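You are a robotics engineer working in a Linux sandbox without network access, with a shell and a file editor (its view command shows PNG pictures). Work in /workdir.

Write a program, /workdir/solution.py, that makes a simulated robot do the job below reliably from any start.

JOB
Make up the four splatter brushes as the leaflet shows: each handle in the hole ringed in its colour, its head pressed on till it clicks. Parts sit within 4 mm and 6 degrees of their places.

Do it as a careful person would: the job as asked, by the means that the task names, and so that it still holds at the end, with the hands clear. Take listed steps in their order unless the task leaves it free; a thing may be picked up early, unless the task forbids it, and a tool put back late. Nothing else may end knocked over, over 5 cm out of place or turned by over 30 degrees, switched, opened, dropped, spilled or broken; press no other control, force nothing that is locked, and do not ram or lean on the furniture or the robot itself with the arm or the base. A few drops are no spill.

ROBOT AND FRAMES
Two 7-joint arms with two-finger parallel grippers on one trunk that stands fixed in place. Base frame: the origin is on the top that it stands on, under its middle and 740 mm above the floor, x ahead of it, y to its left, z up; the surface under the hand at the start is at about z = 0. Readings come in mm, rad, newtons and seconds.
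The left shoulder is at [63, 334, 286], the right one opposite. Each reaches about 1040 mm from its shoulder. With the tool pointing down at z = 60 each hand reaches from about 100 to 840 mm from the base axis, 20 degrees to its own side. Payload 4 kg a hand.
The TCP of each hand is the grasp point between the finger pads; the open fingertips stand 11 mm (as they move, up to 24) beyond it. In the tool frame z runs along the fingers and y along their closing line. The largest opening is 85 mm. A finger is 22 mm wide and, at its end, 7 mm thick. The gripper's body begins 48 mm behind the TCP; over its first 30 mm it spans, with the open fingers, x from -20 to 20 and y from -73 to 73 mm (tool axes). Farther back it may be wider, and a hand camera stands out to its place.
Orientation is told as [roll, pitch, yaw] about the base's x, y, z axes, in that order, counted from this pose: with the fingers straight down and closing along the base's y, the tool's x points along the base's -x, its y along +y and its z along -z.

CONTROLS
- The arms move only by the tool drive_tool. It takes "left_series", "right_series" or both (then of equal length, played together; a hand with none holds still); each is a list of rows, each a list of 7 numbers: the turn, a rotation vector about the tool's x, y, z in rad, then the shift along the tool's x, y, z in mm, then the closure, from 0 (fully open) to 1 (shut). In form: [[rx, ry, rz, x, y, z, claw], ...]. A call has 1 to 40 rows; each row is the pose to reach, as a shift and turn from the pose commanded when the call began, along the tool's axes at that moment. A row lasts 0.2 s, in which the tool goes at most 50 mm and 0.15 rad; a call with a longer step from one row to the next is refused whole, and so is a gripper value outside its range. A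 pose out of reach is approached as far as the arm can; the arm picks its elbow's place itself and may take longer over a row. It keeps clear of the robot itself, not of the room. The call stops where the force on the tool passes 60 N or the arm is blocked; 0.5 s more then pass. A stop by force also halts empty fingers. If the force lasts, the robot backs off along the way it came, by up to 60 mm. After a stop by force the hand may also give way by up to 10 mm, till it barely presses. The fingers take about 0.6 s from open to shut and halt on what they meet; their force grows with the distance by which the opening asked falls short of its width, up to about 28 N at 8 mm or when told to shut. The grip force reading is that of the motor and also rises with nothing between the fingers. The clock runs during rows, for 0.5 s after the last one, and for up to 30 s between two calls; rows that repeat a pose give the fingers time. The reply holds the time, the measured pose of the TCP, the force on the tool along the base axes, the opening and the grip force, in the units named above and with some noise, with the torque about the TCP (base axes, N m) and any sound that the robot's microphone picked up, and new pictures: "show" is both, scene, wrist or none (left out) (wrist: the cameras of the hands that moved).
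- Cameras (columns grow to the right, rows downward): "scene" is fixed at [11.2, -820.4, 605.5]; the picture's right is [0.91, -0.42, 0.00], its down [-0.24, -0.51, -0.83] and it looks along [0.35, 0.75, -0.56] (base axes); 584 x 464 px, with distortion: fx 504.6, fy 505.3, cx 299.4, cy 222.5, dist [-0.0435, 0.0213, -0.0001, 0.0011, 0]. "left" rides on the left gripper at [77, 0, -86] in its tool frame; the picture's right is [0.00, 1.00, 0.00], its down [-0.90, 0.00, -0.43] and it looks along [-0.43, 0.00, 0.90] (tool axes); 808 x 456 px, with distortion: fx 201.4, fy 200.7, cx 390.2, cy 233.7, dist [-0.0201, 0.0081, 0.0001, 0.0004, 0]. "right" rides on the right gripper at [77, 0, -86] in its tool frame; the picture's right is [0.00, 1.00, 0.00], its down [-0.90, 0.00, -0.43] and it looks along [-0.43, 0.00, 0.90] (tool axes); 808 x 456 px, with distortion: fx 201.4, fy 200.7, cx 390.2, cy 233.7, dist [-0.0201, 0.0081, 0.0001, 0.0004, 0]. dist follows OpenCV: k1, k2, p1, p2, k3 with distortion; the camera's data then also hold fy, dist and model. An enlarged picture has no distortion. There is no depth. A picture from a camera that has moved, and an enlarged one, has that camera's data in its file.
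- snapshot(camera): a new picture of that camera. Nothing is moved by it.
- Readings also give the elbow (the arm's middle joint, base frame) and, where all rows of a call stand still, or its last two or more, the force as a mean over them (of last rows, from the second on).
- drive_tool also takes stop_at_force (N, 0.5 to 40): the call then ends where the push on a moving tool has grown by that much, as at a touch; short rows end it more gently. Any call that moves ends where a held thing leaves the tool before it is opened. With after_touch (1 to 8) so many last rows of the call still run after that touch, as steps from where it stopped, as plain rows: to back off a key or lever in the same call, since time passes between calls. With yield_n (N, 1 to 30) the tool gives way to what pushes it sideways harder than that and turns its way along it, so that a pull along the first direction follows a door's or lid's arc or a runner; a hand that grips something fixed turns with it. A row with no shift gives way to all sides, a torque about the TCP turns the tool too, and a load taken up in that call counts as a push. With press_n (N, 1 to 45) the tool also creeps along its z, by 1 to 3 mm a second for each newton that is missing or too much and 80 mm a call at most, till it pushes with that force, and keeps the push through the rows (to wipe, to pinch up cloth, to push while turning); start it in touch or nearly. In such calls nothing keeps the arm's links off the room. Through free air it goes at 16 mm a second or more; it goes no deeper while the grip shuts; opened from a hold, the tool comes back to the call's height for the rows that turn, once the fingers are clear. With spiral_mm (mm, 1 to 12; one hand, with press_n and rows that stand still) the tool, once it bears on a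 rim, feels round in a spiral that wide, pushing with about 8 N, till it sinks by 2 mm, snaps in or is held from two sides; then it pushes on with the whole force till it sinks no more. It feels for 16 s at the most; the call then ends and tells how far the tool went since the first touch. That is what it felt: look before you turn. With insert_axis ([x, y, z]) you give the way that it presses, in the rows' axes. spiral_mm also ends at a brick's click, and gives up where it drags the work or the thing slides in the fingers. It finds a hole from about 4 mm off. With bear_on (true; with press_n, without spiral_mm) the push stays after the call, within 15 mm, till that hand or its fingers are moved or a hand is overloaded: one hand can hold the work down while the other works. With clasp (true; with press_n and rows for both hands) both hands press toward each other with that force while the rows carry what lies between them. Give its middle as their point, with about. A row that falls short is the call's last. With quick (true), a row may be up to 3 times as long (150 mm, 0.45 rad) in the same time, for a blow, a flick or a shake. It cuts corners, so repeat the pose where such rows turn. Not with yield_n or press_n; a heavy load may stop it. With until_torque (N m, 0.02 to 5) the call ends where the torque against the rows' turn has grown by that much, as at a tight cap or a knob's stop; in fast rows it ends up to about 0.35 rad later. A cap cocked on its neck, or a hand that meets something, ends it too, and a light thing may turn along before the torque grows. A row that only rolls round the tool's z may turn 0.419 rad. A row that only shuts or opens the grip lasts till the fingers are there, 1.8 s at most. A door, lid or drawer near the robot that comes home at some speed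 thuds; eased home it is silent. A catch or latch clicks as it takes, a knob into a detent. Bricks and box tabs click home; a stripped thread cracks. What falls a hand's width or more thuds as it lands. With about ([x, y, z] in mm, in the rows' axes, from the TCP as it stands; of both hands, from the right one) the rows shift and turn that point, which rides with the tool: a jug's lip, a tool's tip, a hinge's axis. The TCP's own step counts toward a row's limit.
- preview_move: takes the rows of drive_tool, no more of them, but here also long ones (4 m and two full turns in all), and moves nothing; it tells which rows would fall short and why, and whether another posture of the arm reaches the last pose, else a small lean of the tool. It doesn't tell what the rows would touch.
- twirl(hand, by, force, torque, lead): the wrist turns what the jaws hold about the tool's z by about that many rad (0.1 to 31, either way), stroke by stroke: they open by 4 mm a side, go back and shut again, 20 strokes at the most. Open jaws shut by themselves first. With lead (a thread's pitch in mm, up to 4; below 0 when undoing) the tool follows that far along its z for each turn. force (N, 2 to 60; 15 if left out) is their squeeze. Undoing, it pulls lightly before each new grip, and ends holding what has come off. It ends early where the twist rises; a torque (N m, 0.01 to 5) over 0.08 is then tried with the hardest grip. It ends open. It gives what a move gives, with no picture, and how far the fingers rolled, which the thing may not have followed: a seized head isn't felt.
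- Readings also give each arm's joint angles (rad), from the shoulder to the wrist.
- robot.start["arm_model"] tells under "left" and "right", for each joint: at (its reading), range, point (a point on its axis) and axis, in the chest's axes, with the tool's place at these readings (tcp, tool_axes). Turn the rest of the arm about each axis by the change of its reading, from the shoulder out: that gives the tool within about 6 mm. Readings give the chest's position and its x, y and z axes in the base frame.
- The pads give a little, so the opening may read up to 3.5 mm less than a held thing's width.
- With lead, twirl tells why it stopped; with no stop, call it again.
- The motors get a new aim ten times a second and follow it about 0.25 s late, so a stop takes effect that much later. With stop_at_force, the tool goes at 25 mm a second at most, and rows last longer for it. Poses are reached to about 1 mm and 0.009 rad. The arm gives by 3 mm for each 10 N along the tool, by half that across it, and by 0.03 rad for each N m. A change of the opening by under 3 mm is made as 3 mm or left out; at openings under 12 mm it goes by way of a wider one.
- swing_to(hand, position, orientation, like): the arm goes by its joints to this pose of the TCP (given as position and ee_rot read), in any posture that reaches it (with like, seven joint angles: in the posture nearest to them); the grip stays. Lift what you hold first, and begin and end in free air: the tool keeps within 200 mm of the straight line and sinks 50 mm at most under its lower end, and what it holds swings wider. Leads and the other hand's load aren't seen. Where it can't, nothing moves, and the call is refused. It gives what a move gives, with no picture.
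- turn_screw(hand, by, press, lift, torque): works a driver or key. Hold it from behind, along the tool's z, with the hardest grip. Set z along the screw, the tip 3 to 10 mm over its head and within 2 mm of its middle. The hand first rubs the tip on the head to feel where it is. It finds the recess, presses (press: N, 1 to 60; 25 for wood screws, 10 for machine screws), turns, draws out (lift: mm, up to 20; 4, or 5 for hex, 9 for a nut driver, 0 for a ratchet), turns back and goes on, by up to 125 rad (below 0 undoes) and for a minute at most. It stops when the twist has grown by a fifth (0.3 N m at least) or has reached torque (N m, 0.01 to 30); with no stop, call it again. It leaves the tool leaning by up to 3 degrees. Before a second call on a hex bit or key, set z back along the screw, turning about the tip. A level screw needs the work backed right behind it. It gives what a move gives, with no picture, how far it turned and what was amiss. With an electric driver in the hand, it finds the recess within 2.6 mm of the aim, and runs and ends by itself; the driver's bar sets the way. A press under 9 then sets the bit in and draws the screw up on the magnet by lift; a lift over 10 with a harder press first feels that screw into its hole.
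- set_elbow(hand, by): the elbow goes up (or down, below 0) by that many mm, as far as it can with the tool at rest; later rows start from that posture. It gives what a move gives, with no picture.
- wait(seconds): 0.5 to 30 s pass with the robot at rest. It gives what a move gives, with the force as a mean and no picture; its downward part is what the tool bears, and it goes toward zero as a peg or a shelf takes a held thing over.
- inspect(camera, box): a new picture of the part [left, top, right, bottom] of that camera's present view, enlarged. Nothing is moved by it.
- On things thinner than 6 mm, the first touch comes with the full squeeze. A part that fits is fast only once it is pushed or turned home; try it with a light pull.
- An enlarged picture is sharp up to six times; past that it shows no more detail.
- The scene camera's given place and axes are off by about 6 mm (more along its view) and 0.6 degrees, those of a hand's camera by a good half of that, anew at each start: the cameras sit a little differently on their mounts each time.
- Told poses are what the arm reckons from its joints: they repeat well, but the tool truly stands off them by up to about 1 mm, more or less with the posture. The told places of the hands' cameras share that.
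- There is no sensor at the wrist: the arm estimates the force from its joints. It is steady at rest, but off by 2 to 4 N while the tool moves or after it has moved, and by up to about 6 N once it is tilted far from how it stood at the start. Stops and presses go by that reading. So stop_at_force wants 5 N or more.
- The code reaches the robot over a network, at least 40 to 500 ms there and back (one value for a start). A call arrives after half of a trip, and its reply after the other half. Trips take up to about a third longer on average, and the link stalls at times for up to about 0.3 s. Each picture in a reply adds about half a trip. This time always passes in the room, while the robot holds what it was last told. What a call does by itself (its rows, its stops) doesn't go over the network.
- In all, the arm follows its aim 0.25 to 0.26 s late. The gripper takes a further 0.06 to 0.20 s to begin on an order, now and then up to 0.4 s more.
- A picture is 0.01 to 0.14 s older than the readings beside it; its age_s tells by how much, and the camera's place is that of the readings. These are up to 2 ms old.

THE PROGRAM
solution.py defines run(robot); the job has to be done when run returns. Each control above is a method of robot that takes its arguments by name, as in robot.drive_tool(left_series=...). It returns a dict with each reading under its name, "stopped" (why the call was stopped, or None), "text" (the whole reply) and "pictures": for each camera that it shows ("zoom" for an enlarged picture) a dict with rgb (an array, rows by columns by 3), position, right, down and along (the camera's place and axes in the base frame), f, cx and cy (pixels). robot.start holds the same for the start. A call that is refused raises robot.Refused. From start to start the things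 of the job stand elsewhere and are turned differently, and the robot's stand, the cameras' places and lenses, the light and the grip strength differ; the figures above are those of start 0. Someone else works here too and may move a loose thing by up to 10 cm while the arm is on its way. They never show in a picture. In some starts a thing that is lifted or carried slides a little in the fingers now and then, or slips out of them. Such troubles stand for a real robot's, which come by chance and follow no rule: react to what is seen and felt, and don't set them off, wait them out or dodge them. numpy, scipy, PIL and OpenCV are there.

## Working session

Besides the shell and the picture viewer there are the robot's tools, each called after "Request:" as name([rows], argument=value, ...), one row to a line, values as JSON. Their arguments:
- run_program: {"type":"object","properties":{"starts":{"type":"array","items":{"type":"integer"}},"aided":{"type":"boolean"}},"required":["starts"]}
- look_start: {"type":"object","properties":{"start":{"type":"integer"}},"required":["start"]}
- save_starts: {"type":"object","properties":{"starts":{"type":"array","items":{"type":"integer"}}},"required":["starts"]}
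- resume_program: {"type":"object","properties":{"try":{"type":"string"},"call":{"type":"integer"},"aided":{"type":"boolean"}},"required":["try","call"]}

Start 0 reads:
t: 0.0
left_position: [459.5, -2.2, 367.0]
left_ee_rot: [-0.004, 0.002, 0.002]
left_ft_force: [0.0, 0.0, 0.0]
left_moment: [0.0, 0.0, 0.0]
left_grip_width: 85.3
left_gripper_force: 0.0
left_joint angles: [0.684, 0.513, -0.01, 0.981, 0.002, 1.648, 2.447]
left_elbow: [223.1, 204.2, 653.0]
right_position: [445.5, -441.7, 292.4]
right_ee_rot: [-0.002, 0.0, -0.002]
right_ft_force: [0.0, 0.0, 0.0]
right_moment: [0.0, 0.0, 0.0]
right_grip_width: 85.3
right_gripper_force: 0.0
right_joint angles: [0.374, 0.3, 0.876, 1.649, -0.237, 1.302, -2.599]
right_elbow: [182.9, -290.1, 685.9]
chest position: [-0.1, -0.0, 285.8]
chest axes: [[1.0, 0.0004, 0.0], [-0.0004, 1.0, 0.0], [0.0, 0.0, 1.0]]
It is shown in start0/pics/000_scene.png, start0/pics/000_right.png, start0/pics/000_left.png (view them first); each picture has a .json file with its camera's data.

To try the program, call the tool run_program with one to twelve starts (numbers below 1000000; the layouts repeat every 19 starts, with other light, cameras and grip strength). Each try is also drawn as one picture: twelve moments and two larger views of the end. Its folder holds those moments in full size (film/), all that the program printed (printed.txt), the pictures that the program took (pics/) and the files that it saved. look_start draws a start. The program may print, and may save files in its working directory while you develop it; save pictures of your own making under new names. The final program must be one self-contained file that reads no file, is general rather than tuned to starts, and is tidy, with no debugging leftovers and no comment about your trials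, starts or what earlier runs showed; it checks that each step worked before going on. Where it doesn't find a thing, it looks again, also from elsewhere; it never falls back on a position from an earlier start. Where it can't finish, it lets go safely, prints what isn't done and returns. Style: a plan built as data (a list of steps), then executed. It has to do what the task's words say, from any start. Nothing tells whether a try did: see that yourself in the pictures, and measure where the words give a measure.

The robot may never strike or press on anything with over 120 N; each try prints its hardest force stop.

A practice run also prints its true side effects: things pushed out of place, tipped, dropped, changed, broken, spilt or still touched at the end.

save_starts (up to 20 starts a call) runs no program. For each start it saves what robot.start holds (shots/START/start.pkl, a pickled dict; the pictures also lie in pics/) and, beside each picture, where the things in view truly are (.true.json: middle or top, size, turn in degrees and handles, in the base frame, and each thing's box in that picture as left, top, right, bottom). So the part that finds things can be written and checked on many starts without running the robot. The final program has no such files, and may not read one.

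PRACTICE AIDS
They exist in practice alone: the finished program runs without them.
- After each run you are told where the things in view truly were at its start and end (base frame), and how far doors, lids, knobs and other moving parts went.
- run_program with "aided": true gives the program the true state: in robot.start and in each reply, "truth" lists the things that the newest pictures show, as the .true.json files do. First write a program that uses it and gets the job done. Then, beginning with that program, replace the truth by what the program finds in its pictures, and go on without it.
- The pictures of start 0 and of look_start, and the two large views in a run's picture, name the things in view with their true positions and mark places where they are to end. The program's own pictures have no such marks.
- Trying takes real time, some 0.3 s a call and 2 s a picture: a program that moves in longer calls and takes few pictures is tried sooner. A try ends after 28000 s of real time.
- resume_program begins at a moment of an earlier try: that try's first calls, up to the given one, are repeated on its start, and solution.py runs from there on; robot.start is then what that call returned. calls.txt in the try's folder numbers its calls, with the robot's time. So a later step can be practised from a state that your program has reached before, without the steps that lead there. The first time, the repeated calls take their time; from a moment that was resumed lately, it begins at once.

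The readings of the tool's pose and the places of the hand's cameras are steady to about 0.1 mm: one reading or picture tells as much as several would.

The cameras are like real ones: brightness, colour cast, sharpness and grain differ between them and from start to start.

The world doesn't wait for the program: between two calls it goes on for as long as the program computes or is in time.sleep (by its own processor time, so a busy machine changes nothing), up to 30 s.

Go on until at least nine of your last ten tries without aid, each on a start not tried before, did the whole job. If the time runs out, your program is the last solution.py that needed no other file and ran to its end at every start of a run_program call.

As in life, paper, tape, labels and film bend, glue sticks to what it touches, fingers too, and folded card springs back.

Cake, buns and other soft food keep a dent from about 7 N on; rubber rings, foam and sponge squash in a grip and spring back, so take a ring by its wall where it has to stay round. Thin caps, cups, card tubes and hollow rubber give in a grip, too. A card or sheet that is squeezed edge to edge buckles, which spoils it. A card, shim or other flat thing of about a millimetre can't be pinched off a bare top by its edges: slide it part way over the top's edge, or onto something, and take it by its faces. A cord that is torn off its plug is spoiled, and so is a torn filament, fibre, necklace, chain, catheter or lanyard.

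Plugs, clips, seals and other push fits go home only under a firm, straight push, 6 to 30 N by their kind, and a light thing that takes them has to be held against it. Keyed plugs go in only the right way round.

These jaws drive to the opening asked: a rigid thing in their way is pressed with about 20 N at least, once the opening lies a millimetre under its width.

```bash
cd /workdir; ls -laR . | head -50; cat start0/pics/*.json
```

```text
.:
total 16
drwxr-xr-x  4 agent agent 4096 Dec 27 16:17 .
drwxr-xr-x 22 root  root  4096 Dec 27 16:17 ..
drwxr-xr-x  2 agent agent 4096 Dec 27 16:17 pics
drwxr-xr-x  3 agent agent 4096 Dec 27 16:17 start0

./pics:
total 8
drwxr-xr-x 2 agent agent 4096 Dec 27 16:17 .
drwxr-xr-x 4 agent agent 4096 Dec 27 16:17 ..

./start0:
total 12
drwxr-xr-x 3 agent agent 4096 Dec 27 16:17 .
drwxr-xr-x 4 agent agent 4096 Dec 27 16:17 ..
drwxr-xr-x 2 agent agent 4096 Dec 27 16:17 pics

./start0/pics:
total 1424
drwxr-xr-x 2 agent agent   4096 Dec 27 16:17 .
drwxr-xr-x 3 agent agent   4096 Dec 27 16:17 ..
-rw-r--r-- 1 agent agent    268 Jan  1  1970 000_left.json
-rw-r--r-- 1 agent agent 467015 Jan  1  1970 000_left.png
-rw-r--r-- 1 agent agent    272 Jan  1  1970 000_right.json
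-rw-r--r-- 1 agent agent 570882 Jan  1  1970 000_right.png
-rw-r--r-- 1 agent agent    274 Jan  1  1970 000_scene.json
-rw-r--r-- 1 agent agent 390641 Jan  1  1970 000_scene.png
{"position": [384.2, -2.5, 452.9], "right": [-0.003, 1.0, -0.003], "down": [0.9038, 0.004, 0.4279], "along": [0.4279, -0.0014, -0.9038], "f": 201.4, "cx": 390.2, "cy": 233.7, "fy": 200.7, "dist": [-0.0201, 0.0081, 0.0001, 0.0004, 0], "model": "radial", "age_s": 0.106}{"position": [368.6, -441.0, 377.8], "right": [-0.0008, 1.0, -0.0015], "down": [0.9028, 0.0014, 0.4301], "along": [0.4301, -0.001, -0.9028], "f": 201.4, "cx": 390.2, "cy": 233.7, "fy": 200.7, "dist": [-0.0201, 0.0081, 0.0001, 0.0004, 0], "model": "radial", "age_s": 0.133}{"position": [11.2, -820.4, 605.5], "right": [0.9073, -0.4205, 0.0], "down": [-0.2351, -0.5073, -0.8291], "along": [0.3486, 0.7522, -0.5592], "f": 504.6, "cx": 299.4, "cy": 222.5, "fy": 505.3, "dist": [-0.0435, 0.0213, -0.0001, 0.0011, 0], "model": "radial", "age_s": 0.137}
```

View /workdir/start0/pics/000_scene.png

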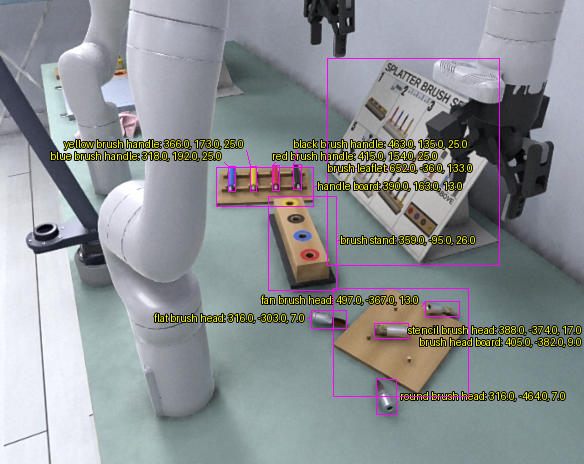

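View /workdir/start0/pics/000_right.png

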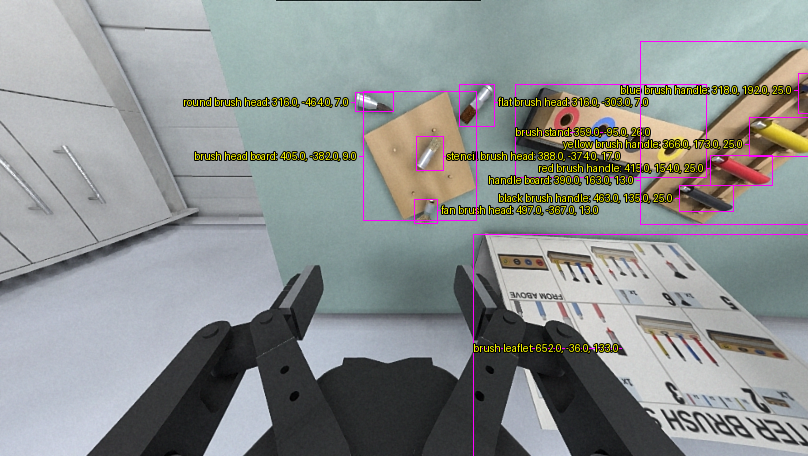

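View /workdir/start0/pics/000_left.png

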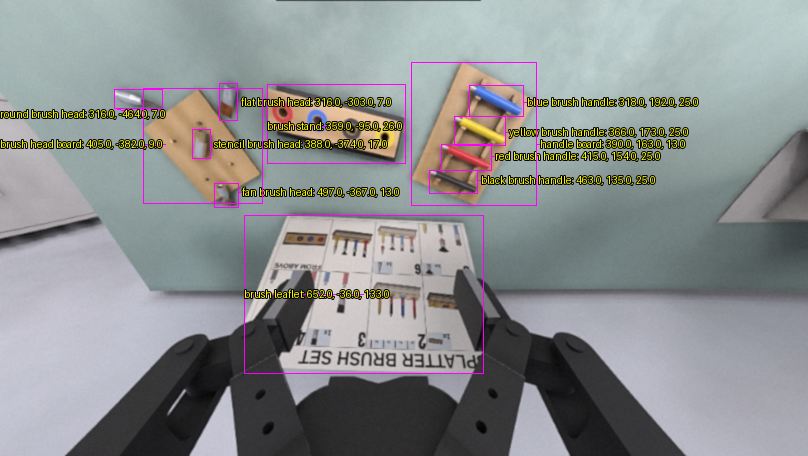

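Request:
save_starts(starts=[0,1,2,3,4,5,6,7,8,9,10,11,12,13,14,15,16,17,18])

```text
shots/0: start.pkl, pics/000_scene.true.json, pics/000_right.true.json, pics/000_left.true.json
shots/1: start.pkl, pics/000_scene.true.json, pics/000_right.true.json, pics/000_left.true.json
shots/2: start.pkl, pics/000_scene.true.json, pics/000_right.true.json, pics/000_left.true.json
shots/3: start.pkl, pics/000_scene.true.json, pics/000_right.true.json, pics/000_left.true.json
shots/4: start.pkl, pics/000_scene.true.json, pics/000_right.true.json, pics/000_left.true.json
shots/5: start.pkl, pics/000_scene.true.json, pics/000_right.true.json, pics/000_left.true.json
shots/6: start.pkl, pics/000_scene.true.json, pics/000_right.true.json, pics/000_left.true.json
shots/7: start.pkl, pics/000_scene.true.json, pics/000_right.true.json, pics/000_left.true.json
shots/8: start.pkl, pics/000_scene.true.json, pics/000_right.true.json, pics/000_left.true.json
shots/9: start.pkl, pics/000_scene.true.json, pics/000_right.true.json, pics/000_left.true.json
shots/10: start.pkl, pics/000_scene.true.json, pics/000_right.true.json, pics/000_left.true.json
shots/11: start.pkl, pics/000_scene.true.json, pics/000_right.true.json, pics/000_left.true.json
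shots/12: start.pkl, pics/000_scene.true.json, pics/000_right.true.json, pics/000_left.true.json
shots/13: start.pkl, pics/000_scene.true.json, pics/000_right.true.json, pics/000_left.true.json
shots/14: start.pkl, pics/000_scene.true.json, pics/000_right.true.json, pics/000_left.true.json
shots/15: start.pkl, pics/000_scene.true.json, pics/000_right.true.json, pics/000_left.true.json
shots/16: start.pkl, pics/000_scene.true.json, pics/000_right.true.json, pics/000_left.true.json
shots/17: start.pkl, pics/000_scene.true.json, pics/000_right.true.json, pics/000_left.true.json
shots/18: start.pkl, pics/000_scene.true.json, pics/000_right.true.json, pics/000_left.true.json
```

```bash
cd /workdir; ls -R shots | head -40; nproc; free -g; python3 -c "
import cv2,scipy,numpy,sys;print(cv2.__version__,scipy.__version__,numpy.__version__,sys.version)"; pip list 2>/dev/null
```

```text
shots:
0
1
10
11
12
13
14
15
16
17
18
2
3
4
5
6
7
8
9

shots/0:
pics
start.pkl

shots/0/pics:
000_left.json
000_left.png
000_left.true.json
000_right.json
000_right.png
000_right.true.json
000_scene.json
000_scene.png
000_scene.true.json

shots/1:
pics
start.pkl

2
               total        used        free      shared  buff/cache   available
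Mem:               3           0           3           0           0           3
Swap:              0           0           0
4.12.0 1.16.1 2.3.5 3.13.15 (main, Aug  5 2026, 12:25:43) [GCC 15.3.0]
```

```bash
cd /workdir; cat shots/0/pics/000_scene.true.json; echo; python3 -c "
import pickle,pprint
d=pickle.load(open('shots/0/start.pkl','rb'))
for k,v in d.items():
    if k=='pictures':
        for c,p in v.items(): print(c,{a:(b.shape if a=='rgb' else b) for a,b in p.items()})
    else: print(k,':',v)
"
```

```text
{"time_s": 0.0, "things": [{"name": "brush stand", "centre": [359.0, -95.0, 26.0], "size": [240.0, 84.0, 52.0], "yaw": 77.0, "tilt": 0, "foot_top_z": [0.0, 52.0], "box": [268, 196, 336, 290]}, {"name": "red brush handle", "centre": [415.0, 154.0, 25.0], "size": [14.0, 14.0, 107.0], "yaw": 158.0, "tilt": 90, "foot_top_z": [17.0, 33.0], "box": [272, 165, 279, 190]}, {"name": "blue brush handle", "centre": [318.0, 192.0, 25.0], "size": [14.0, 14.0, 107.0], "yaw": 158.0, "tilt": 90, "foot_top_z": [17.0, 33.0], "box": [228, 166, 235, 191]}, {"name": "black brush handle", "centre": [463.0, 135.0, 25.0], "size": [14.0, 14.0, 107.0], "yaw": 158.0, "tilt": 90, "foot_top_z": [17.0, 33.0], "box": [293, 164, 301, 189]}, {"name": "yellow brush handle", "centre": [366.0, 173.0, 25.0], "size": [14.0, 14.0, 107.0], "yaw": 158.0, "tilt": 90, "foot_top_z": [17.0, 33.0], "box": [250, 166, 256, 191]}, {"name": "flat brush head", "centre": [316.0, -303.0, 7.0], "size": [19.0, 18.0, 56.0], "yaw": -123.0, "tilt": 99, "foot_top_z": [-8.0, 22.0], "box": [311, 310, 346, 328]}, {"name": "stencil brush head", "centre": [388.0, -374.0, 17.0], "size": [18.0, 18.0, 52.0], "yaw": 150.0, "tilt": 91, "foot_top_z": [8.0, 27.0], "box": [374, 323, 408, 338]}, {"name": "fan brush head", "centre":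 [497.0, -367.0, 13.0], "size": [35.0, 18.0, 56.0], "yaw": 83.0, "tilt": 111, "foot_top_z": [-10.0, 35.0], "box": [425, 301, 459, 316]}, {"name": "round brush head", "centre": [316.0, -464.0, 7.0], "size": [18.0, 18.0, 59.0], "yaw": 139.0, "tilt": 98, "foot_top_z": [-8.0, 22.0], "box": [376, 379, 396, 414]}, {"name": "brush head board", "centre": [405.0, -382.0, 9.0], "size": [150.0, 170.0, 17.0], "yaw": -64.0, "tilt": 0, "foot_top_z": [0.0, 17.0], "box": [333, 288, 468, 396]}, {"name": "brush leaflet", "centre": [652.0, -36.0, 133.0], "size": [420.0, 193.0, 265.0], "yaw": -93.0, "tilt": 0, "foot_top_z": [0.0, 265.0], "box": [327, 58, 499, 265]}, {"name": "handle board", "centre": [390.0, 163.0, 13.0], "size": [160.0, 220.0, 25.0], "yaw": -112.0, "tilt": 0, "foot_top_z": [0.0, 25.0], "box": [216, 167, 313, 206]}]}
stopped : None
text : t: 0.0
left_position: [459.5, -2.2, 367.0]
left_ee_rot: [-0.004, 0.002, 0.002]
left_ft_force: [0.0, 0.0, 0.0]
left_moment: [0.0, 0.0, 0.0]
left_grip_width: 85.3
left_gripper_force: 0.0
left_joint angles: [0.684, 0.513, -0.01, 0.981, 0.002, 1.648, 2.447]
left_elbow: [223.1, 204.2, 653.0]
right_position: [445.5, -441.7, 292.4]
right_ee_rot: [-0.002, 0.0, -0.002]
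right_ft_force: [0.0, 0.0, 0.0]
right_moment: [0.0, 0.0, 0.0]
right_grip_width: 85.3
right_gripper_force: 0.0
right_joint angles: [0.374, 0.3, 0.876, 1.649, -0.237, 1.302, -2.599]
right_elbow: [182.9, -290.1, 685.9]
chest position: [-0.1, -0.0, 285.8]
chest axes: [[1.0, 0.0004, 0.0], [-0.0004, 1.0, 0.0], [0.0, 0.0, 1.0]]
t : 0.0
left_position : [459.5, -2.2, 367.0]
left_ee_rot : [-0.004, 0.002, 0.002]
left_ft_force : [0.0, 0.0, 0.0]
left_moment : [0.0, 0.0, 0.0]
left_grip_width : 85.3
left_gripper_force : 0.0
left_joint angles : [0.684, 0.513, -0.01, 0.981, 0.002, 1.648, 2.447]
left_elbow : [223.1, 204.2, 653.0]
right_position : [445.5, -441.7, 292.4]
right_ee_rot : [-0.002, 0.0, -0.002]
right_ft_force : [0.0, 0.0, 0.0]
right_moment : [0.0, 0.0, 0.0]
right_grip_width : 85.3
right_gripper_force : 0.0
right_joint angles : [0.374, 0.3, 0.876, 1.649, -0.237, 1.302, -2.599]
right_elbow : [182.9, -290.1, 685.9]
chest position : [-0.1, -0.0, 285.8]
chest axes : [[1.0, 0.0004, 0.0], [-0.0004, 1.0, 0.0], [0.0, 0.0, 1.0]]
scene {'position': array([  11.2, -820.4,  605.5]), 'right': array([ 0.9073, -0.4205,  0.    ]), 'down': array([-0.2351, -0.5073, -0.8291]), 'along': array([ 0.3486,  0.7522, -0.5592]), 'f': 504.6, 'cx': 299.4, 'cy': 222.5, 'fy': 505.3, 'dist': array([-0.0435,  0.0213, -0.0001,  0.0011,  0.    ]), 'model': 'radial', 'age_s': 0.137, 'rgb': (464, 584, 3)}
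right {'position': array([ 368.6, -441. ,  377.8]), 'right': array([-8.0e-04,  1.0e+00, -1.5e-03]), 'down': array([0.9028, 0.0014, 0.4301]), 'along': array([ 0.4301, -0.001 , -0.9028]), 'f': 201.4, 'cx': 390.2, 'cy': 233.7, 'fy': 200.7, 'dist': array([-0.0201,  0.0081,  0.0001,  0.0004,  0.    ]), 'model': 'radial', 'age_s': 0.133, 'rgb': (456, 808, 3)}
left {'position': array([384.2,  -2.5, 452.9]), 'right': array([-0.003,  1.   , -0.003]), 'down': array([0.9038, 0.004 , 0.4279]), 'along': array([ 0.4279, -0.0014, -0.9038]), 'f': 201.4, 'cx': 390.2, 'cy': 233.7, 'fy': 200.7, 'dist': array([-0.0201,  0.0081,  0.0001,  0.0004,  0.    ]), 'model': 'radial', 'age_s': 0.106, 'rgb': (456, 808, 3)}
arm_model : {'left': {'at': [0.68452, 0.51278, -0.00995, 0.98157, 0.00122, 1.64742, 2.44765], 'range': [[-3.05433, 3.05433], [-2.19911, 2.19911], [-3.05433, 3.05433], [0.03491, 2.53073], [-3.05433, 3.05433], [-2.04204, 2.04204], [-3.05433, 3.05433]], 'point': [[60.0, 330.0, -128.3], [63.4, 334.2, 0.0], [147.4, 273.8, 183.4], [223.3, 203.7, 366.7], [379.1, 66.0, 382.6], [460.3, -1.6, 390.7], [459.7, -2.1, 223.3]], 'axis': [[0.0, 0.0, -1.0], [0.6323, 0.7747, 0.0], [0.3801, -0.3102, 0.8714], [0.639, 0.7692, -0.0048], [0.7672, -0.6368, 0.0764], [0.6389, 0.7693, -0.0036], [-0.0025, -0.0026, -1.0]], 'slides': [False, False, False, False, False, False, False], 'tcp': [459.4, -2.5, 81.2], 'tool_axes': [[-1.0, -0.0008, 0.0025], [-0.0008, 1.0, -0.0026], [-0.0025, -0.0026, -1.0]]}, 'right': {'at': [0.3728, 0.30002, 0.87633, 1.65021, -0.23649, 1.30271, -2.59827], 'range': [[-3.05433, 3.05433], [-2.19911, 2.19911], [-3.05433, 3.05433], [0.03491, 2.53073], [-3.05433, 3.05433], [-2.04204, 2.04204], [-3.05433, 3.05433]], 'point': [[60.0, -330.0, -128.3], [62.0, -335.0, 0.0], [122.2, -318.3, 201.0],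 [182.9, -290.2, 400.6], [357.7, -388.8, 344.0], [445.2, -441.6, 316.0], [445.3, -441.7, 148.6]], 'axis': [[0.0, 0.0, 1.0], [-0.3642, 0.9313, 0.0], [-0.2752, -0.1076, -0.9553], [0.4505, 0.8634, -0.227], [-0.8248, 0.4999, 0.2643], [0.5181, 0.8553, -0.001], [0.0, 0.0012, 1.0]], 'slides': [False, False, False, False, False, False, False], 'tcp': [445.3, -441.9, 6.5], 'tool_axes': [[-1.0, 0.0013, 0.0], [0.0013, 1.0, -0.0012], [0.0, -0.0012, -1.0]]}}
```

```bash
cd /workdir; mkdir -p view; python3 -c "
import cv2,numpy as np
for g in range(3):
    ims=[cv2.resize(cv2.imread(f'shots/{i}/pics/000_scene.png'),(584,464)) for i in range(g*6,g*6+6)]
    cv2.imwrite(f'view/sc{g}.png',np.vstack([np.hstack(ims[:3]),np.hstack(ims[3:])]))
"
```

```text
(no output)
```

View /workdir/view/sc0.png

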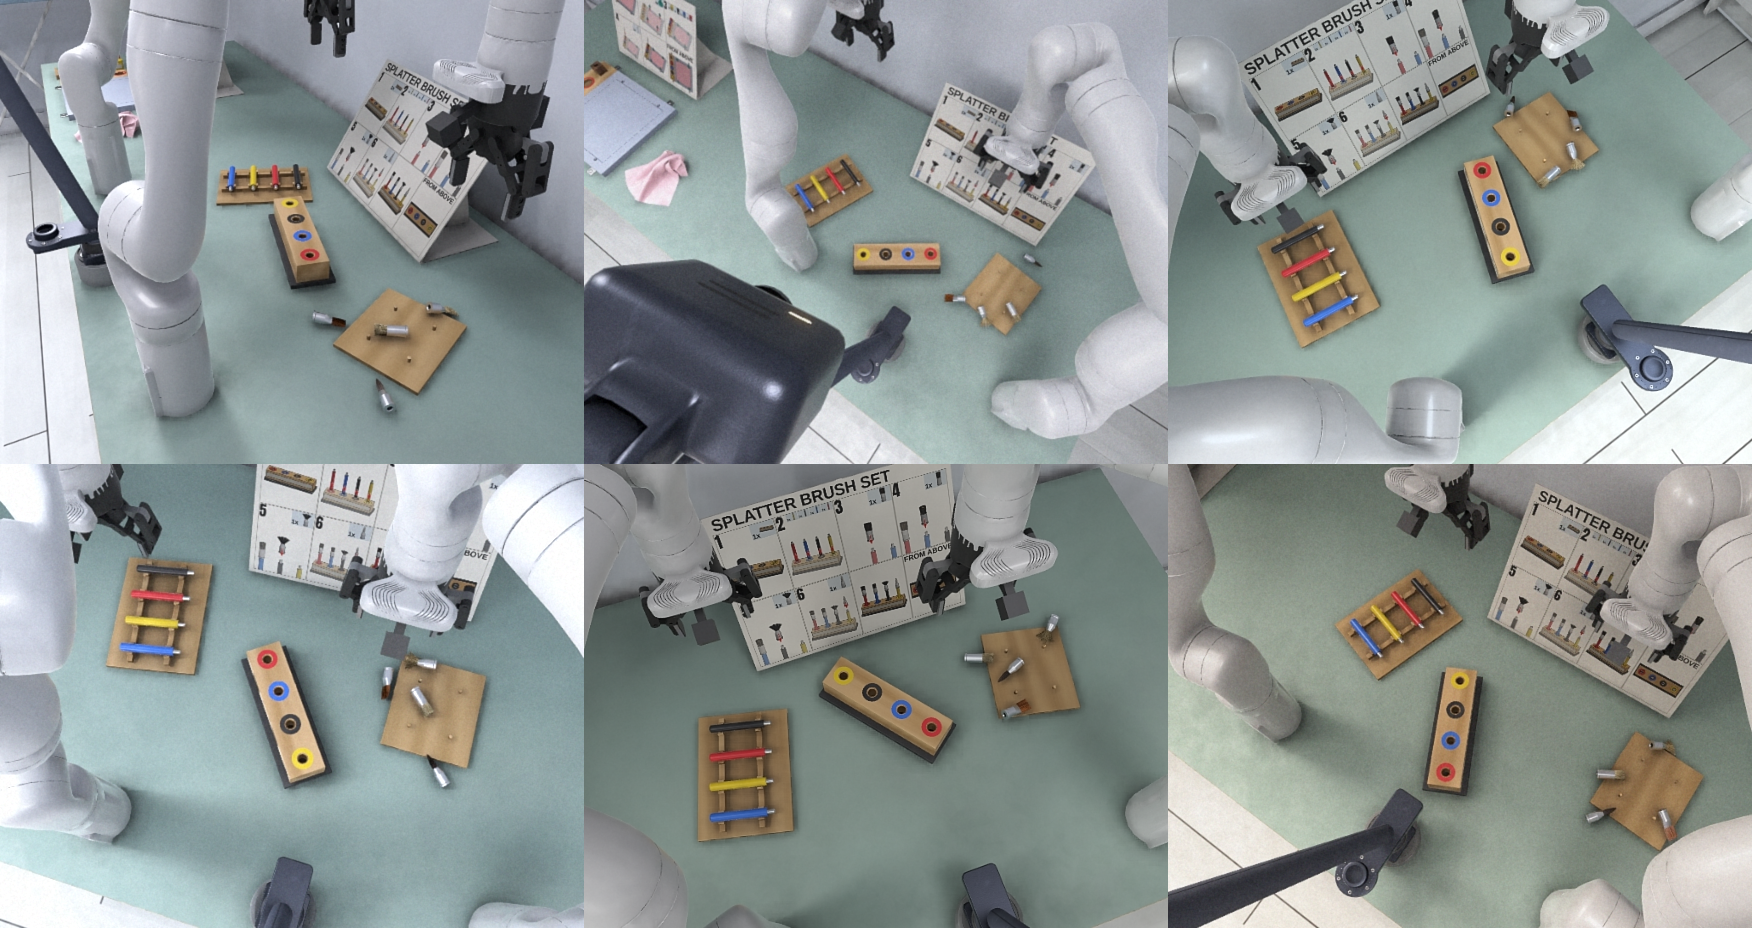

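View /workdir/view/sc1.png

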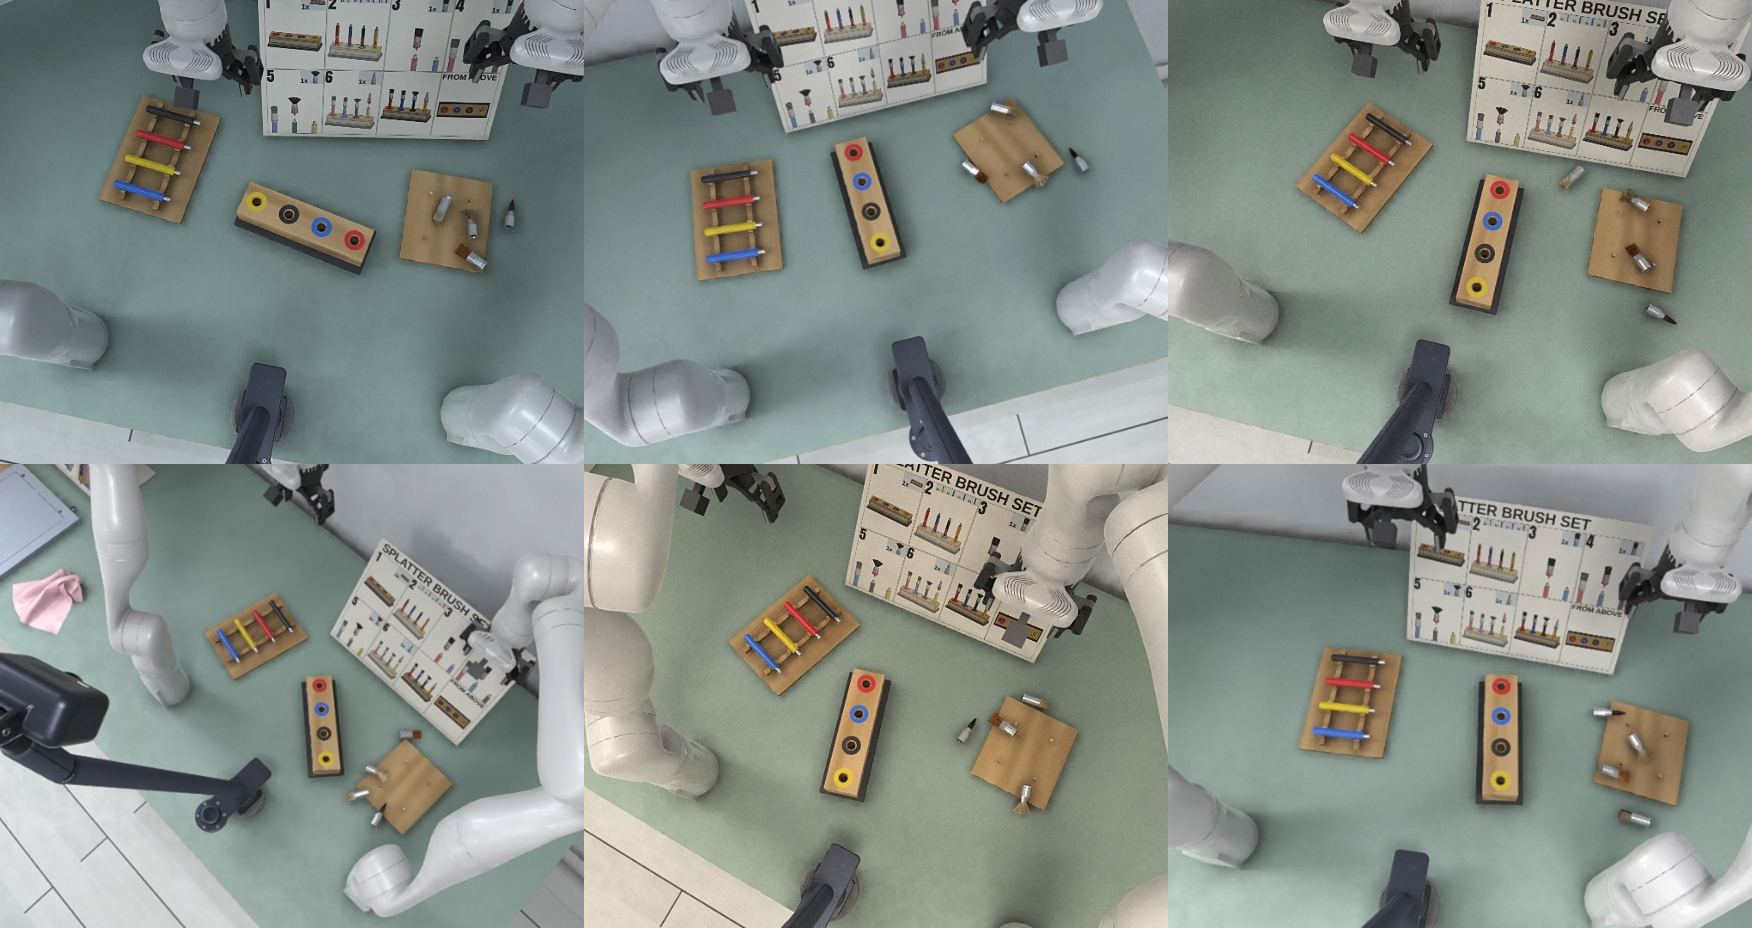

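View /workdir/view/sc2.png

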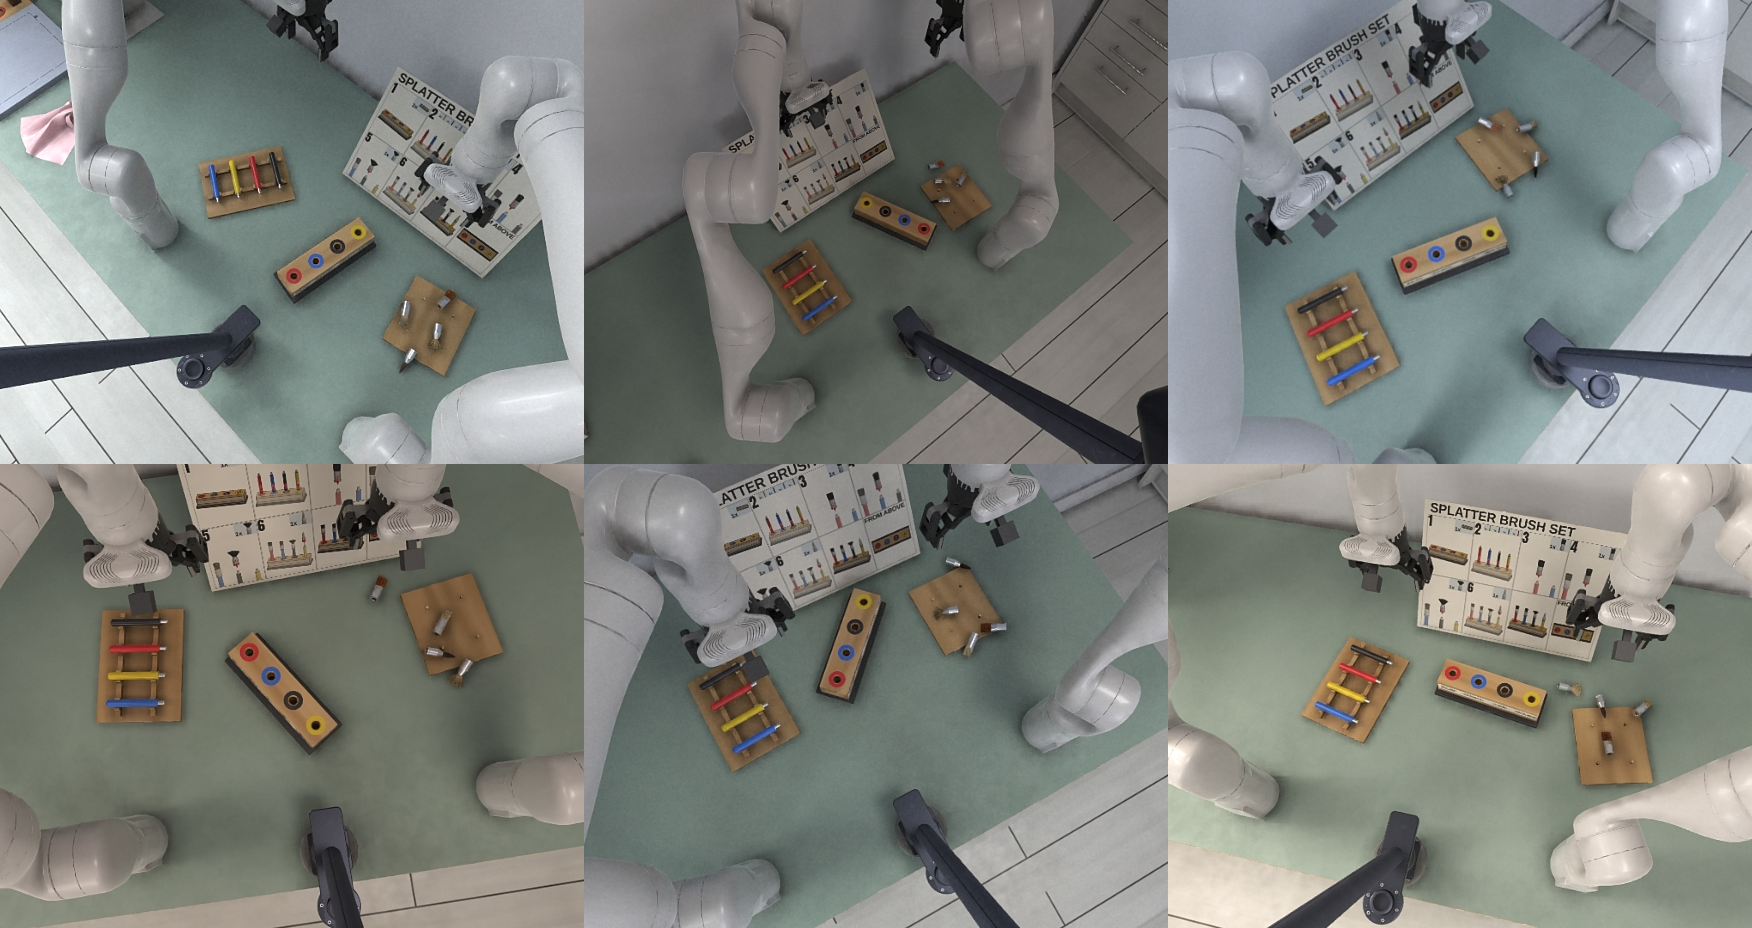

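```bash
cd /workdir; python3 -c "
import json,pickle,numpy as np
for i in range(19):
    d=pickle.load(open(f'shots/{i}/start.pkl','rb'))
    T={}
    for c in ['scene','left','right']:
        for t in json.load(open(f'shots/{i}/pics/000_{c}.true.json'))['things']: T[t['name']]=t
    print('--',i,'L',d['left_position'],'R',d['right_position'],'chest',d['chest position'], 'sc',d['pictures']['scene']['position'],d['pictures']['scene']['f'],d['pictures']['left']['f'])
    print('  ','; '.join('%s %d %d %d y%d t%d'%(n.replace('brush ',''),*t['centre'],t['yaw'],t['tilt']) for n,t in sorted(T.items()) if 'blue' not in n and 'yellow' not in n and 'black' not in n))
"
```

```text
-- 0 L [459.5, -2.2, 367.0] R [445.5, -441.7, 292.4] chest [-0.1, -0.0, 285.8] sc [  11.2 -820.4  605.5] 504.6 201.4
   head board 405 -382 9 y-64 t0; leaflet 652 -36 133 y-93 t0; stand 359 -95 26 y77 t0; fan head 497 -367 13 y83 t111; flat head 316 -303 7 y-123 t99; handle board 390 163 13 y-112 t0; red handle 415 154 25 y158 t90; round head 316 -464 7 y139 t98; stencil head 388 -374 17 y150 t91
-- 1 L [484.5, 396.9, 366.1] R [374.8, -31.3, 344.1] chest [-0.0, 0.1, 285.9] sc [ -91.1  -61.8 1009.3] 379.3 201.4
   head board 285 -182 9 y-98 t0; leaflet 549 13 133 y-88 t0; stand 200 101 26 y126 t0; fan head 200 -174 13 y-39 t109; flat head 198 -88 10 y-152 t109; handle board 267 396 13 y-112 t0; red handle 292 386 25 y158 t90; round head 414 -214 7 y-168 t99; stencil head 252 -232 17 y-57 t91
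-- 2 L [427.3, 336.7, 261.2] R [371.3, -61.3, 324.2] chest [0.0, 0.1, 285.7] sc [ 35.6 276.  983.9] 527.8 201.4
   head board 385 -155 9 y-90 t0; leaflet 633 88 133 y-89 t0; stand 296 37 26 y162 t0; fan head 314 -173 14 y-102 t102; flat head 384 -228 13 y58 t108; handle board 395 380 13 y-96 t0; red handle 422 378 25 y174 t90; round head 488 -142 9 y-49 t107; stencil head 307 -102 17 y63 t91
-- 3 L [406.2, 361.5, 277.7] R [374.0, -39.8, 333.7] chest [-0.0, 0.1, 285.8] sc [ 51.9 -12.4 986.4] 593.4 201.4
   head board 385 -155 9 y-90 t0; leaflet 655 31 133 y-88 t0; stand 302 90 26 y-144 t0; fan head 458 -111 15 y-179 t102; flat head 406 -64 9 y-81 t89; handle board 420 363 13 y-79 t0; red handle 446 369 25 y-169 t90; round head 283 -180 10 y-40 t88; stencil head 388 -130 17 y-135 t91
-- 4 L [481.5, 251.6, 306.4] R [368.7, -74.0, 365.8] chest [0.1, -0.1, 285.8] sc [  15.   163.5 1018.3] 608.0 201.4
   head board 377 -243 9 y-101 t0; leaflet 640 27 133 y-89 t0; stand 387 33 26 y39 t0; fan head 439 -311 15 y-139 t96; flat head 311 -187 15 y10 t102; handle board 359 304 13 y-102 t0; red handle 385 298 25 y168 t90; round head 383 -204 15 y113 t99; stencil head 427 -163 14 y73 t80
-- 5 L [429.5, 164.0, 309.9] R [428.9, -165.4, 285.9] chest [-0.0, 0.2, 285.9] sc [  -2.7 -164.7 1025.1] 545.9 201.4
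   head board 337 -344 9 y-93 t0; leaflet 575 -103 133 y-88 t0; stand 227 22 26 y26 t0; fan head 425 -330 13 y41 t111; flat head 297 -403 14 y-32 t102; handle board 361 253 13 y-108 t0; red handle 386 246 25 y162 t90; round head 248 -293 12 y-122 t84; stencil head 319 -272 17 y119 t89
-- 6 L [435.2, 148.0, 267.7] R [481.1, -252.8, 329.0] chest [-0.1, 0.1, 285.8] sc [  29.4  -53.5 1012.9] 589.2 201.4
   head board 385 -255 9 y-90 t0; leaflet 615 -90 133 y-80 t0; stand 323 -8 26 y78 t0; fan head 385 -296 15 y99 t102; flat head 323 -302 15 y154 t99; handle board 407 279 13 y-97 t0; red handle 434 277 25 y174 t90; round head 419 -366 7 y92 t99; stencil head 398 -242 17 y161 t91
-- 7 L [432.6, 156.4, 358.9] R [402.8, -221.6, 360.7] chest [0.0, 0.1, 285.8] sc [  15.9   52.9 1006.3] 556.3 201.4
   head board 387 -291 9 y-71 t0; leaflet 627 -79 133 y-88 t0; stand 342 4 26 y-178 t0; fan head 322 -322 14 y-60 t102; flat head 354 -213 9 y-57 t92; handle board 375 254 13 y-95 t0; red handle 401 252 25 y175 t90; round head 334 -417 7 y-105 t98; stencil head 466 -304 17 y-120 t91
-- 8 L [437.1, 142.1, 281.0] R [400.9, -225.2, 367.1] chest [-0.1, -0.1, 285.8] sc [-17.9 -74.2 978.4] 567.4 201.4
   head board 342 -305 9 y-91 t0; leaflet 572 -169 133 y-88 t0; stand 274 -45 26 y179 t0; fan head 412 -291 15 y152 t102; flat head 306 -311 15 y130 t102; handle board 377 215 13 y-113 t0; red handle 402 205 25 y157 t90; round head 213 -366 7 y-18 t98; stencil head 433 -172 9 y146 t91
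-- 9 L [469.2, 273.6, 364.4] R [502.6, -206.4, 277.2] chest [0.1, -0.0, 285.8] sc [ -89.1 -275.4 1289.3] 560.3 201.4
   head board 281 -242 9 y-92 t0; leaflet 539 -59 133 y-90 t0; stand 248 -10 26 y-131 t0; fan head 258 -178 15 y21 t96; flat head 384 -172 7 y46 t99; handle board 308 285 13 y-103 t0; red handle 334 280 25 y167 t90; round head 192 -245 12 y100 t84; stencil head 187 -181 14 y149 t102
-- 10 L [449.8, 374.7, 306.8] R [452.4, -78.4, 344.6] chest [-0.2, 0.1, 285.7] sc [ 86.6 -52.4 991.2] 528.3 201.4
   head board 385 -205 9 y-90 t0; leaflet 642 65 133 y-87 t0; stand 263 93 26 y-165 t0; fan head 299 -238 13 y-67 t111; flat head 410 -146 14 y170 t101; handle board 390 306 13 y-108 t0; red handle 415 298 25 y162 t90; round head 372 -91 7 y-97 t98; stencil head 483 -184 9 y-82 t91
-- 11 L [456.1, 60.7, 366.9] R [438.1, -322.2, 291.0] chest [0.0, -0.2, 285.7] sc [ -60.9 -111.1  975.4] 554.8 201.4
   head board 331 -374 9 y-99 t0; leaflet 589 -108 133 y-92 t0; stand 312 -110 26 y-173 t0; fan head 332 -366 15 y-49 t102; flat head 278 -324 15 y-7 t102; handle board 351 183 13 y-88 t0; red handle 378 185 25 y-178 t90; round head 396 -310 15 y30 t78; stencil head 203 -361 9 y-9 t89
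-- 12 L [522.3, 286.9, 293.4] R [437.0, -143.3, 272.5] chest [0.1, -0.2, 285.8] sc [   8.  -191.5  977.5] 431.6 201.4
   head board 338 -279 9 y-78 t0; leaflet 592 -88 133 y-87 t0; stand 285 -12 26 y-11 t0; fan head 321 -306 16 y-62 t91; flat head 405 -271 15 y89 t101; handle board 298 276 13 y-122 t0; red handle 320 262 25 y148 t90; round head 238 -292 11 y154 t111; stencil head 313 -224 17 y-152 t91
-- 13 L [540.9, -52.3, 291.7] R [498.5, -445.8, 347.6] chest [-0.2, -0.0, 285.8] sc [   9.8  108.2 1014.1] 364.8 201.4
   head board 259 -354 9 y-93 t0; leaflet 564 -67 133 y-89 t0; stand 300 -151 26 y29 t0; fan head 319 -350 15 y-29 t102; flat head 376 -371 7 y-11 t102; handle board 288 160 13 y-89 t0; red handle 314 161 25 y-179 t90; round head 272 -299 15 y60 t99; stencil head 290 -402 17 y-67 t91
-- 14 L [433.7, 152.5, 293.9] R [496.3, -219.0, 271.0] chest [-0.0, 0.1, 285.7] sc [  42.5  206.5 1001.9] 488.9 201.4
   head board 398 -295 9 y-103 t0; leaflet 640 -138 133 y-95 t0; stand 301 -20 26 y-115 t0; fan head 324 -224 11 y68 t85; flat head 457 -318 15 y-69 t102; handle board 346 251 13 y-108 t0; red handle 371 243 25 y162 t90; round head 307 -310 13 y57 t107; stencil head 387 -375 15 y-58 t103
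-- 15 L [421.6, 184.3, 322.1] R [439.1, -137.5, 300.0] chest [0.0, 0.1, 285.9] sc [ 105.5   38.1 1017.1] 541.5 201.4
   head board 381 -299 9 y-80 t0; leaflet 618 -52 133 y-87 t0; stand 292 42 26 y-146 t0; fan head 280 -296 11 y-128 t110; flat head 471 -171 7 y58 t102; handle board 384 304 13 y-97 t0; red handle 411 301 25 y173 t90; round head 322 -264 15 y-109 t99; stencil head 381 -278 17 y-38 t91
-- 16 L [360.3, 108.0, 354.0] R [379.3, -258.9, 346.9] chest [-0.0, 0.0, 285.8] sc [  56.7   54.2 1022.4] 494.4 201.4
   head board 378 -300 9 y-90 t0; leaflet 637 -90 133 y-91 t0; stand 405 -55 26 y-45 t0; fan head 380 -273 15 y158 t102; flat head 299 -348 15 y150 t102; handle board 393 212 13 y-87 t0; red handle 419 214 25 y-177 t90; round head 466 -359 12 y-37 t83; stencil head 287 -283 14 y131 t103
-- 17 L [448.8, 98.9, 279.8] R [363.3, -282.4, 348.9] chest [-0.1, -0.0, 285.8] sc [ -66.1 -149.5 1005.1] 484.3 201.4
   head board 319 -380 9 y-77 t0; leaflet 613 -110 133 y-92 t0; stand 382 -104 26 y-98 t0; fan head 433 -277 7 y5 t102; flat head 318 -370 15 y101 t102; handle board 338 198 13 y-102 t0; red handle 364 192 25 y168 t90; round head 397 -350 16 y-69 t75; stencil head 413 -438 16 y-39 t106
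-- 18 L [442.4, 125.5, 333.7] R [469.1, -274.5, 260.9] chest [0.1, 0.0, 285.7] sc [  61.   156.4 1030.1] 457.8 201.4
   head board 391 -288 9 y-90 t0; leaflet 645 47 133 y-86 t0; stand 337 -56 26 y45 t0; fan head 490 -294 11 y122 t111; flat head 442 -391 7 y88 t102; handle board 389 254 13 y-96 t0; red handle 416 251 25 y174 t90; round head 341 -309 15 y-149 t99; stencil head 245 -311 9 y-93 t91
```

```bash
cd /workdir; mkdir -p dev; cat > dev/base.py <<'EOF'
import numpy as np, cv2
from scipy.spatial.transform import Rotation as Rot
R0=np.diag([-1.,1,-1])
def unit(v):
    v=np.asarray(v,float); return v/np.linalg.norm(v)
def rot_of(rpy): return Rot.from_euler('xyz',rpy).as_matrix()@R0
def rpy_of(R): return Rot.from_matrix(R@R0.T).as_euler('xyz')
def frame(z,x):
    z=unit(z); x=unit(np.asarray(x,float)-z*np.dot(x,z)); return np.column_stack([x,np.cross(z,x),z])
class Arm:
    def __init__(s,robot,hand):
        s.robot=robot; s.hand=hand; s.last=robot.start; s.claw=0.
        s.p=np.array(robot.start[hand+'_position'],float); s.R=rot_of(robot.start[hand+'_ee_rot'])
    def sync(s):
        s.p=np.array(s.last[s.hand+'_position'],float); s.R=rot_of(s.last[s.hand+'_ee_rot'])
    def rows(s,p,R,claw,step=40,turn=.12):
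        d=s.R.T@(np.asarray(p,float)-s.p); rv=Rot.from_matrix(s.R.T@R).as_rotvec()
        n=int(max(1,np.ceil(np.linalg.norm(d)/step),np.ceil(np.linalg.norm(rv)/turn)))
        return [[*map(float,rv*k/n),*map(float,d*k/n),float(claw)] for k in range(1,n+1)]
    def move(s,p,R=None,claw=None,step=40,turn=.12,**kw):
        R=s.R if R is None else R
        if claw is not None: s.claw=claw
        r=s.rows(p,R,s.claw,step,turn)
        s.last=s.robot.drive_tool(**{s.hand+'_series':r},**kw)
        s.p=np.array(p,float); s.R=R
        if s.last['stopped']: print('stopped',s.last['stopped']); s.sync()
        return s.last
EOF
cat dev/base.py > solution.py; cat >> solution.py <<'EOF'
def run(robot):
    T={t['name']:t for t in robot.start['truth']} if isinstance(robot.start['truth'],list) else robot.start['truth']
    print(T)
    L=Arm(robot,'left'); Rr=Arm(robot,'right')
    L.move([400,330,330],R0); r=Rr.move([380,-330,330],R0,show='both')
    print(r['text']); print(r.keys())
    b=T['brush leaflet']['box']
    p=r['pictures']['scene']
    z=robot.inspect(camera='scene',box=[120,0,390,210]); print(z['text']); print({k:(v.shape if k=='rgb' else v) for k,v in z['pictures']['zoom'].items()})
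    z=robot.inspect(camera='scene',box=[240,0,390,100])
    z=robot.inspect(camera='scene',box=[120,90,280,210])
    z=robot.inspect(camera='scene',box=[120,10,260,120])
    z=robot.inspect(camera='scene',box=[250,80,390,180])
    c=T['brush head board']['centre']
    r=Rr.move([c[0],c[1],130],R0,show='wrist')
    z=robot.inspect(camera='right',box=[250,50,550,280]); print(z['text']); print({k:(v.shape if k=='rgb' else v) for k,v in z['pictures']['zoom'].items()})
    for n in ['fan','flat','round','stencil']:
        c=T[n+' brush head']['centre']
        r=Rr.move([c[0],c[1],80],R0,show='wrist')
        z=robot.inspect(camera='right',box=[330,170,460,280])
    Rr.move([380,-330,330],R0)
    c=T['red brush handle']['centre']
    r=L.move([c[0],c[1],110],R0,show='wrist')
    z=robot.inspect(camera='left',box=[290,130,490,280])
    c=T['brush stand']['centre']
    L.move([c[0],c[1],200],R0)
    r=L.move([c[0],c[1],120],R0,show='wrist')
    z=robot.inspect(camera='left',box=[290,130,490,280])
EOF
```

```text
(no output)
```

Request:
run_program(starts=[4], aided=true)

```text
start 4: the program crashed; ended at 6 s after 2 calls; force stops 0; side effects: none; picture: runs/002_start4/film.png
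truly, at the start (base frame, mm): brush stand middle [387.0, 33.0, 26.0], turned 39.0 degrees; red brush handle middle [385.0, 298.0, 25.0], turned 168.0 degrees; blue brush handle middle [284.0, 321.0, 25.0], turned 168.0 degrees; black brush handle middle [436.0, 287.0, 25.0], turned 168.0 degrees; yellow brush handle middle [335.0, 310.0, 25.0], turned 168.0 degrees; flat brush head middle [311.0, -187.0, 15.0], turned 10.0 degrees; stencil brush head middle [427.0, -163.0, 14.0], turned 73.0 degrees; fan brush head middle [439.0, -311.0, 15.0], turned -139.0 degrees; round brush head middle [383.0, -204.0, 15.0], turned 113.0 degrees; handle board middle [359.0, 304.0, 13.0], turned -102.0 degrees; brush leaflet middle [640.0, 27.0, 133.0], turned -89.0 degrees; brush head board middle [377.0, -243.0, 9.0], turned -101.0 degrees
truly, at the end (base frame, mm): brush stand middle [387.0, 33.0, 26.0], turned 39.0 degrees; red brush handle middle [385.0, 298.0, 25.0], turned 168.0 degrees; blue brush handle middle [284.0, 321.0, 25.0], turned 168.0 degrees; black brush handle middle [436.0, 287.0, 25.0], turned 168.0 degrees; yellow brush handle middle [335.0, 310.0, 25.0], turned 168.0 degrees; flat brush head middle [311.0, -187.0, 15.0], turned 10.0 degrees; stencil brush head middle [427.0, -163.0, 14.0], turned 73.0 degrees; fan brush head middle [439.0, -311.0, 15.0], turned -139.0 degrees; round brush head middle [383.0, -204.0, 15.0], turned 113.0 degrees; handle board middle [359.0, 304.0, 13.0], turned -102.0 degrees; brush head board middle [377.0, -243.0, 9.0], turned -101.0 degrees
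: {'name': 'stencil brush head', 'centre': [427.0, -163.0, 14.0], 'size': [18.0, 18.0, 52.0], 'yaw': 73.0, 'tilt': 80, 'foot_top_z': [0.0, 27.0]}, 'fan brush head': {'name': 'fan brush head', 'centre': [439.0, -311.0, 15.0], 'size': [35.0, 18.0, 56.0], 'yaw': -139.0, 'tilt': 96, 'foot_top_z': [-1.0, 32.0]}, 'round brush head': {'name': 'round brush head', 'centre': [383.0, -204.0, 15.0], 'size': [18.0, 18.0, 59.0], 'yaw': 113.0, 'tilt': 99, 'foot_top_z': [1.0, 29.0]}, 'handle board': {'name': 'handle board', 'centre': [359.0, 304.0, 13.0], 'size': [160.0, 220.0, 25.0], 'yaw': -102.0, 'tilt': 0, 'foot_top_z': [0.0, 25.0]}, 'brush leaflet': {'name': 'brush leaflet', 'centre': [640.0, 27.0, 133.0], 'size': [420.0, 193.0, 265.0], 'yaw': -89.0, 'tilt': 0, 'foot_top_z': [0.0, 265.0]}, 'brush head board': {'name': 'brush head board', 'centre': [377.0, -243.0, 9.0], 'size': [150.0, 170.0, 17.0], 'yaw': -101.0, 'tilt': 0, 'foot_top_z': [0.0, 17.0]}}
t: 5.4
left_position: [399.6, 329.8, 329.9]
left_ee_rot: [0.0, 0.0, 0.0]
left_ft_force: [-0.7, -0.5, -1.4]
left_moment: [0.01, -0.01, 0.03]
left_grip_width: 85.2
left_gripper_force: 0.0
left_joint angles: [-0.644, 0.124, -0.719, 1.686, 0.082, 1.363, 3.053]
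left_elbow: [94.1, 363.9, 703.9]
right_position: [379.7, -331.0, 330.0]
right_ee_rot: [0.005, 0.0, 0.0]
right_ft_force: [0.5, 1.7, 0.0]
right_moment: [-0.13, 0.04, -0.09]
right_grip_width: 85.2
right_gripper_force: 0.1
right_joint angles: [-1.148, 0.555, -1.766, 1.73, 0.539, 1.534, 2.471]
right_elbow: [137.0, -532.9, 646.9]
right joints allow a turn about the tool's z of: [6.109, -1.222]
chest position: [0.1, -0.1, 285.8]
chest axes: [[1.0, 0.0, 0.0], [0.0, 1.0, 0.0], [0.0, 0.0, 1.0]]
dict_keys(['stopped', 'text', 't', 'left_position', 'left_ee_rot', 'left_ft_force', 'left_moment', 'left_grip_width', 'left_gripper_force', 'left_joint angles', 'left_elbow', 'right_position', 'right_ee_rot', 'right_ft_force', 'right_moment', 'right_grip_width', 'right_gripper_force', 'right_joint angles', 'right_elbow', "right joints allow a turn about the tool's z of", 'chest position', 'chest axes', 'truth', 'pictures'])
Traceback (most recent call last):
  File "solution.py", line 34, in run
    b=T['brush leaflet']['box']
      ~~~~~~~~~~~~~~~~~~^^^^^^^
KeyError: 'box'
```

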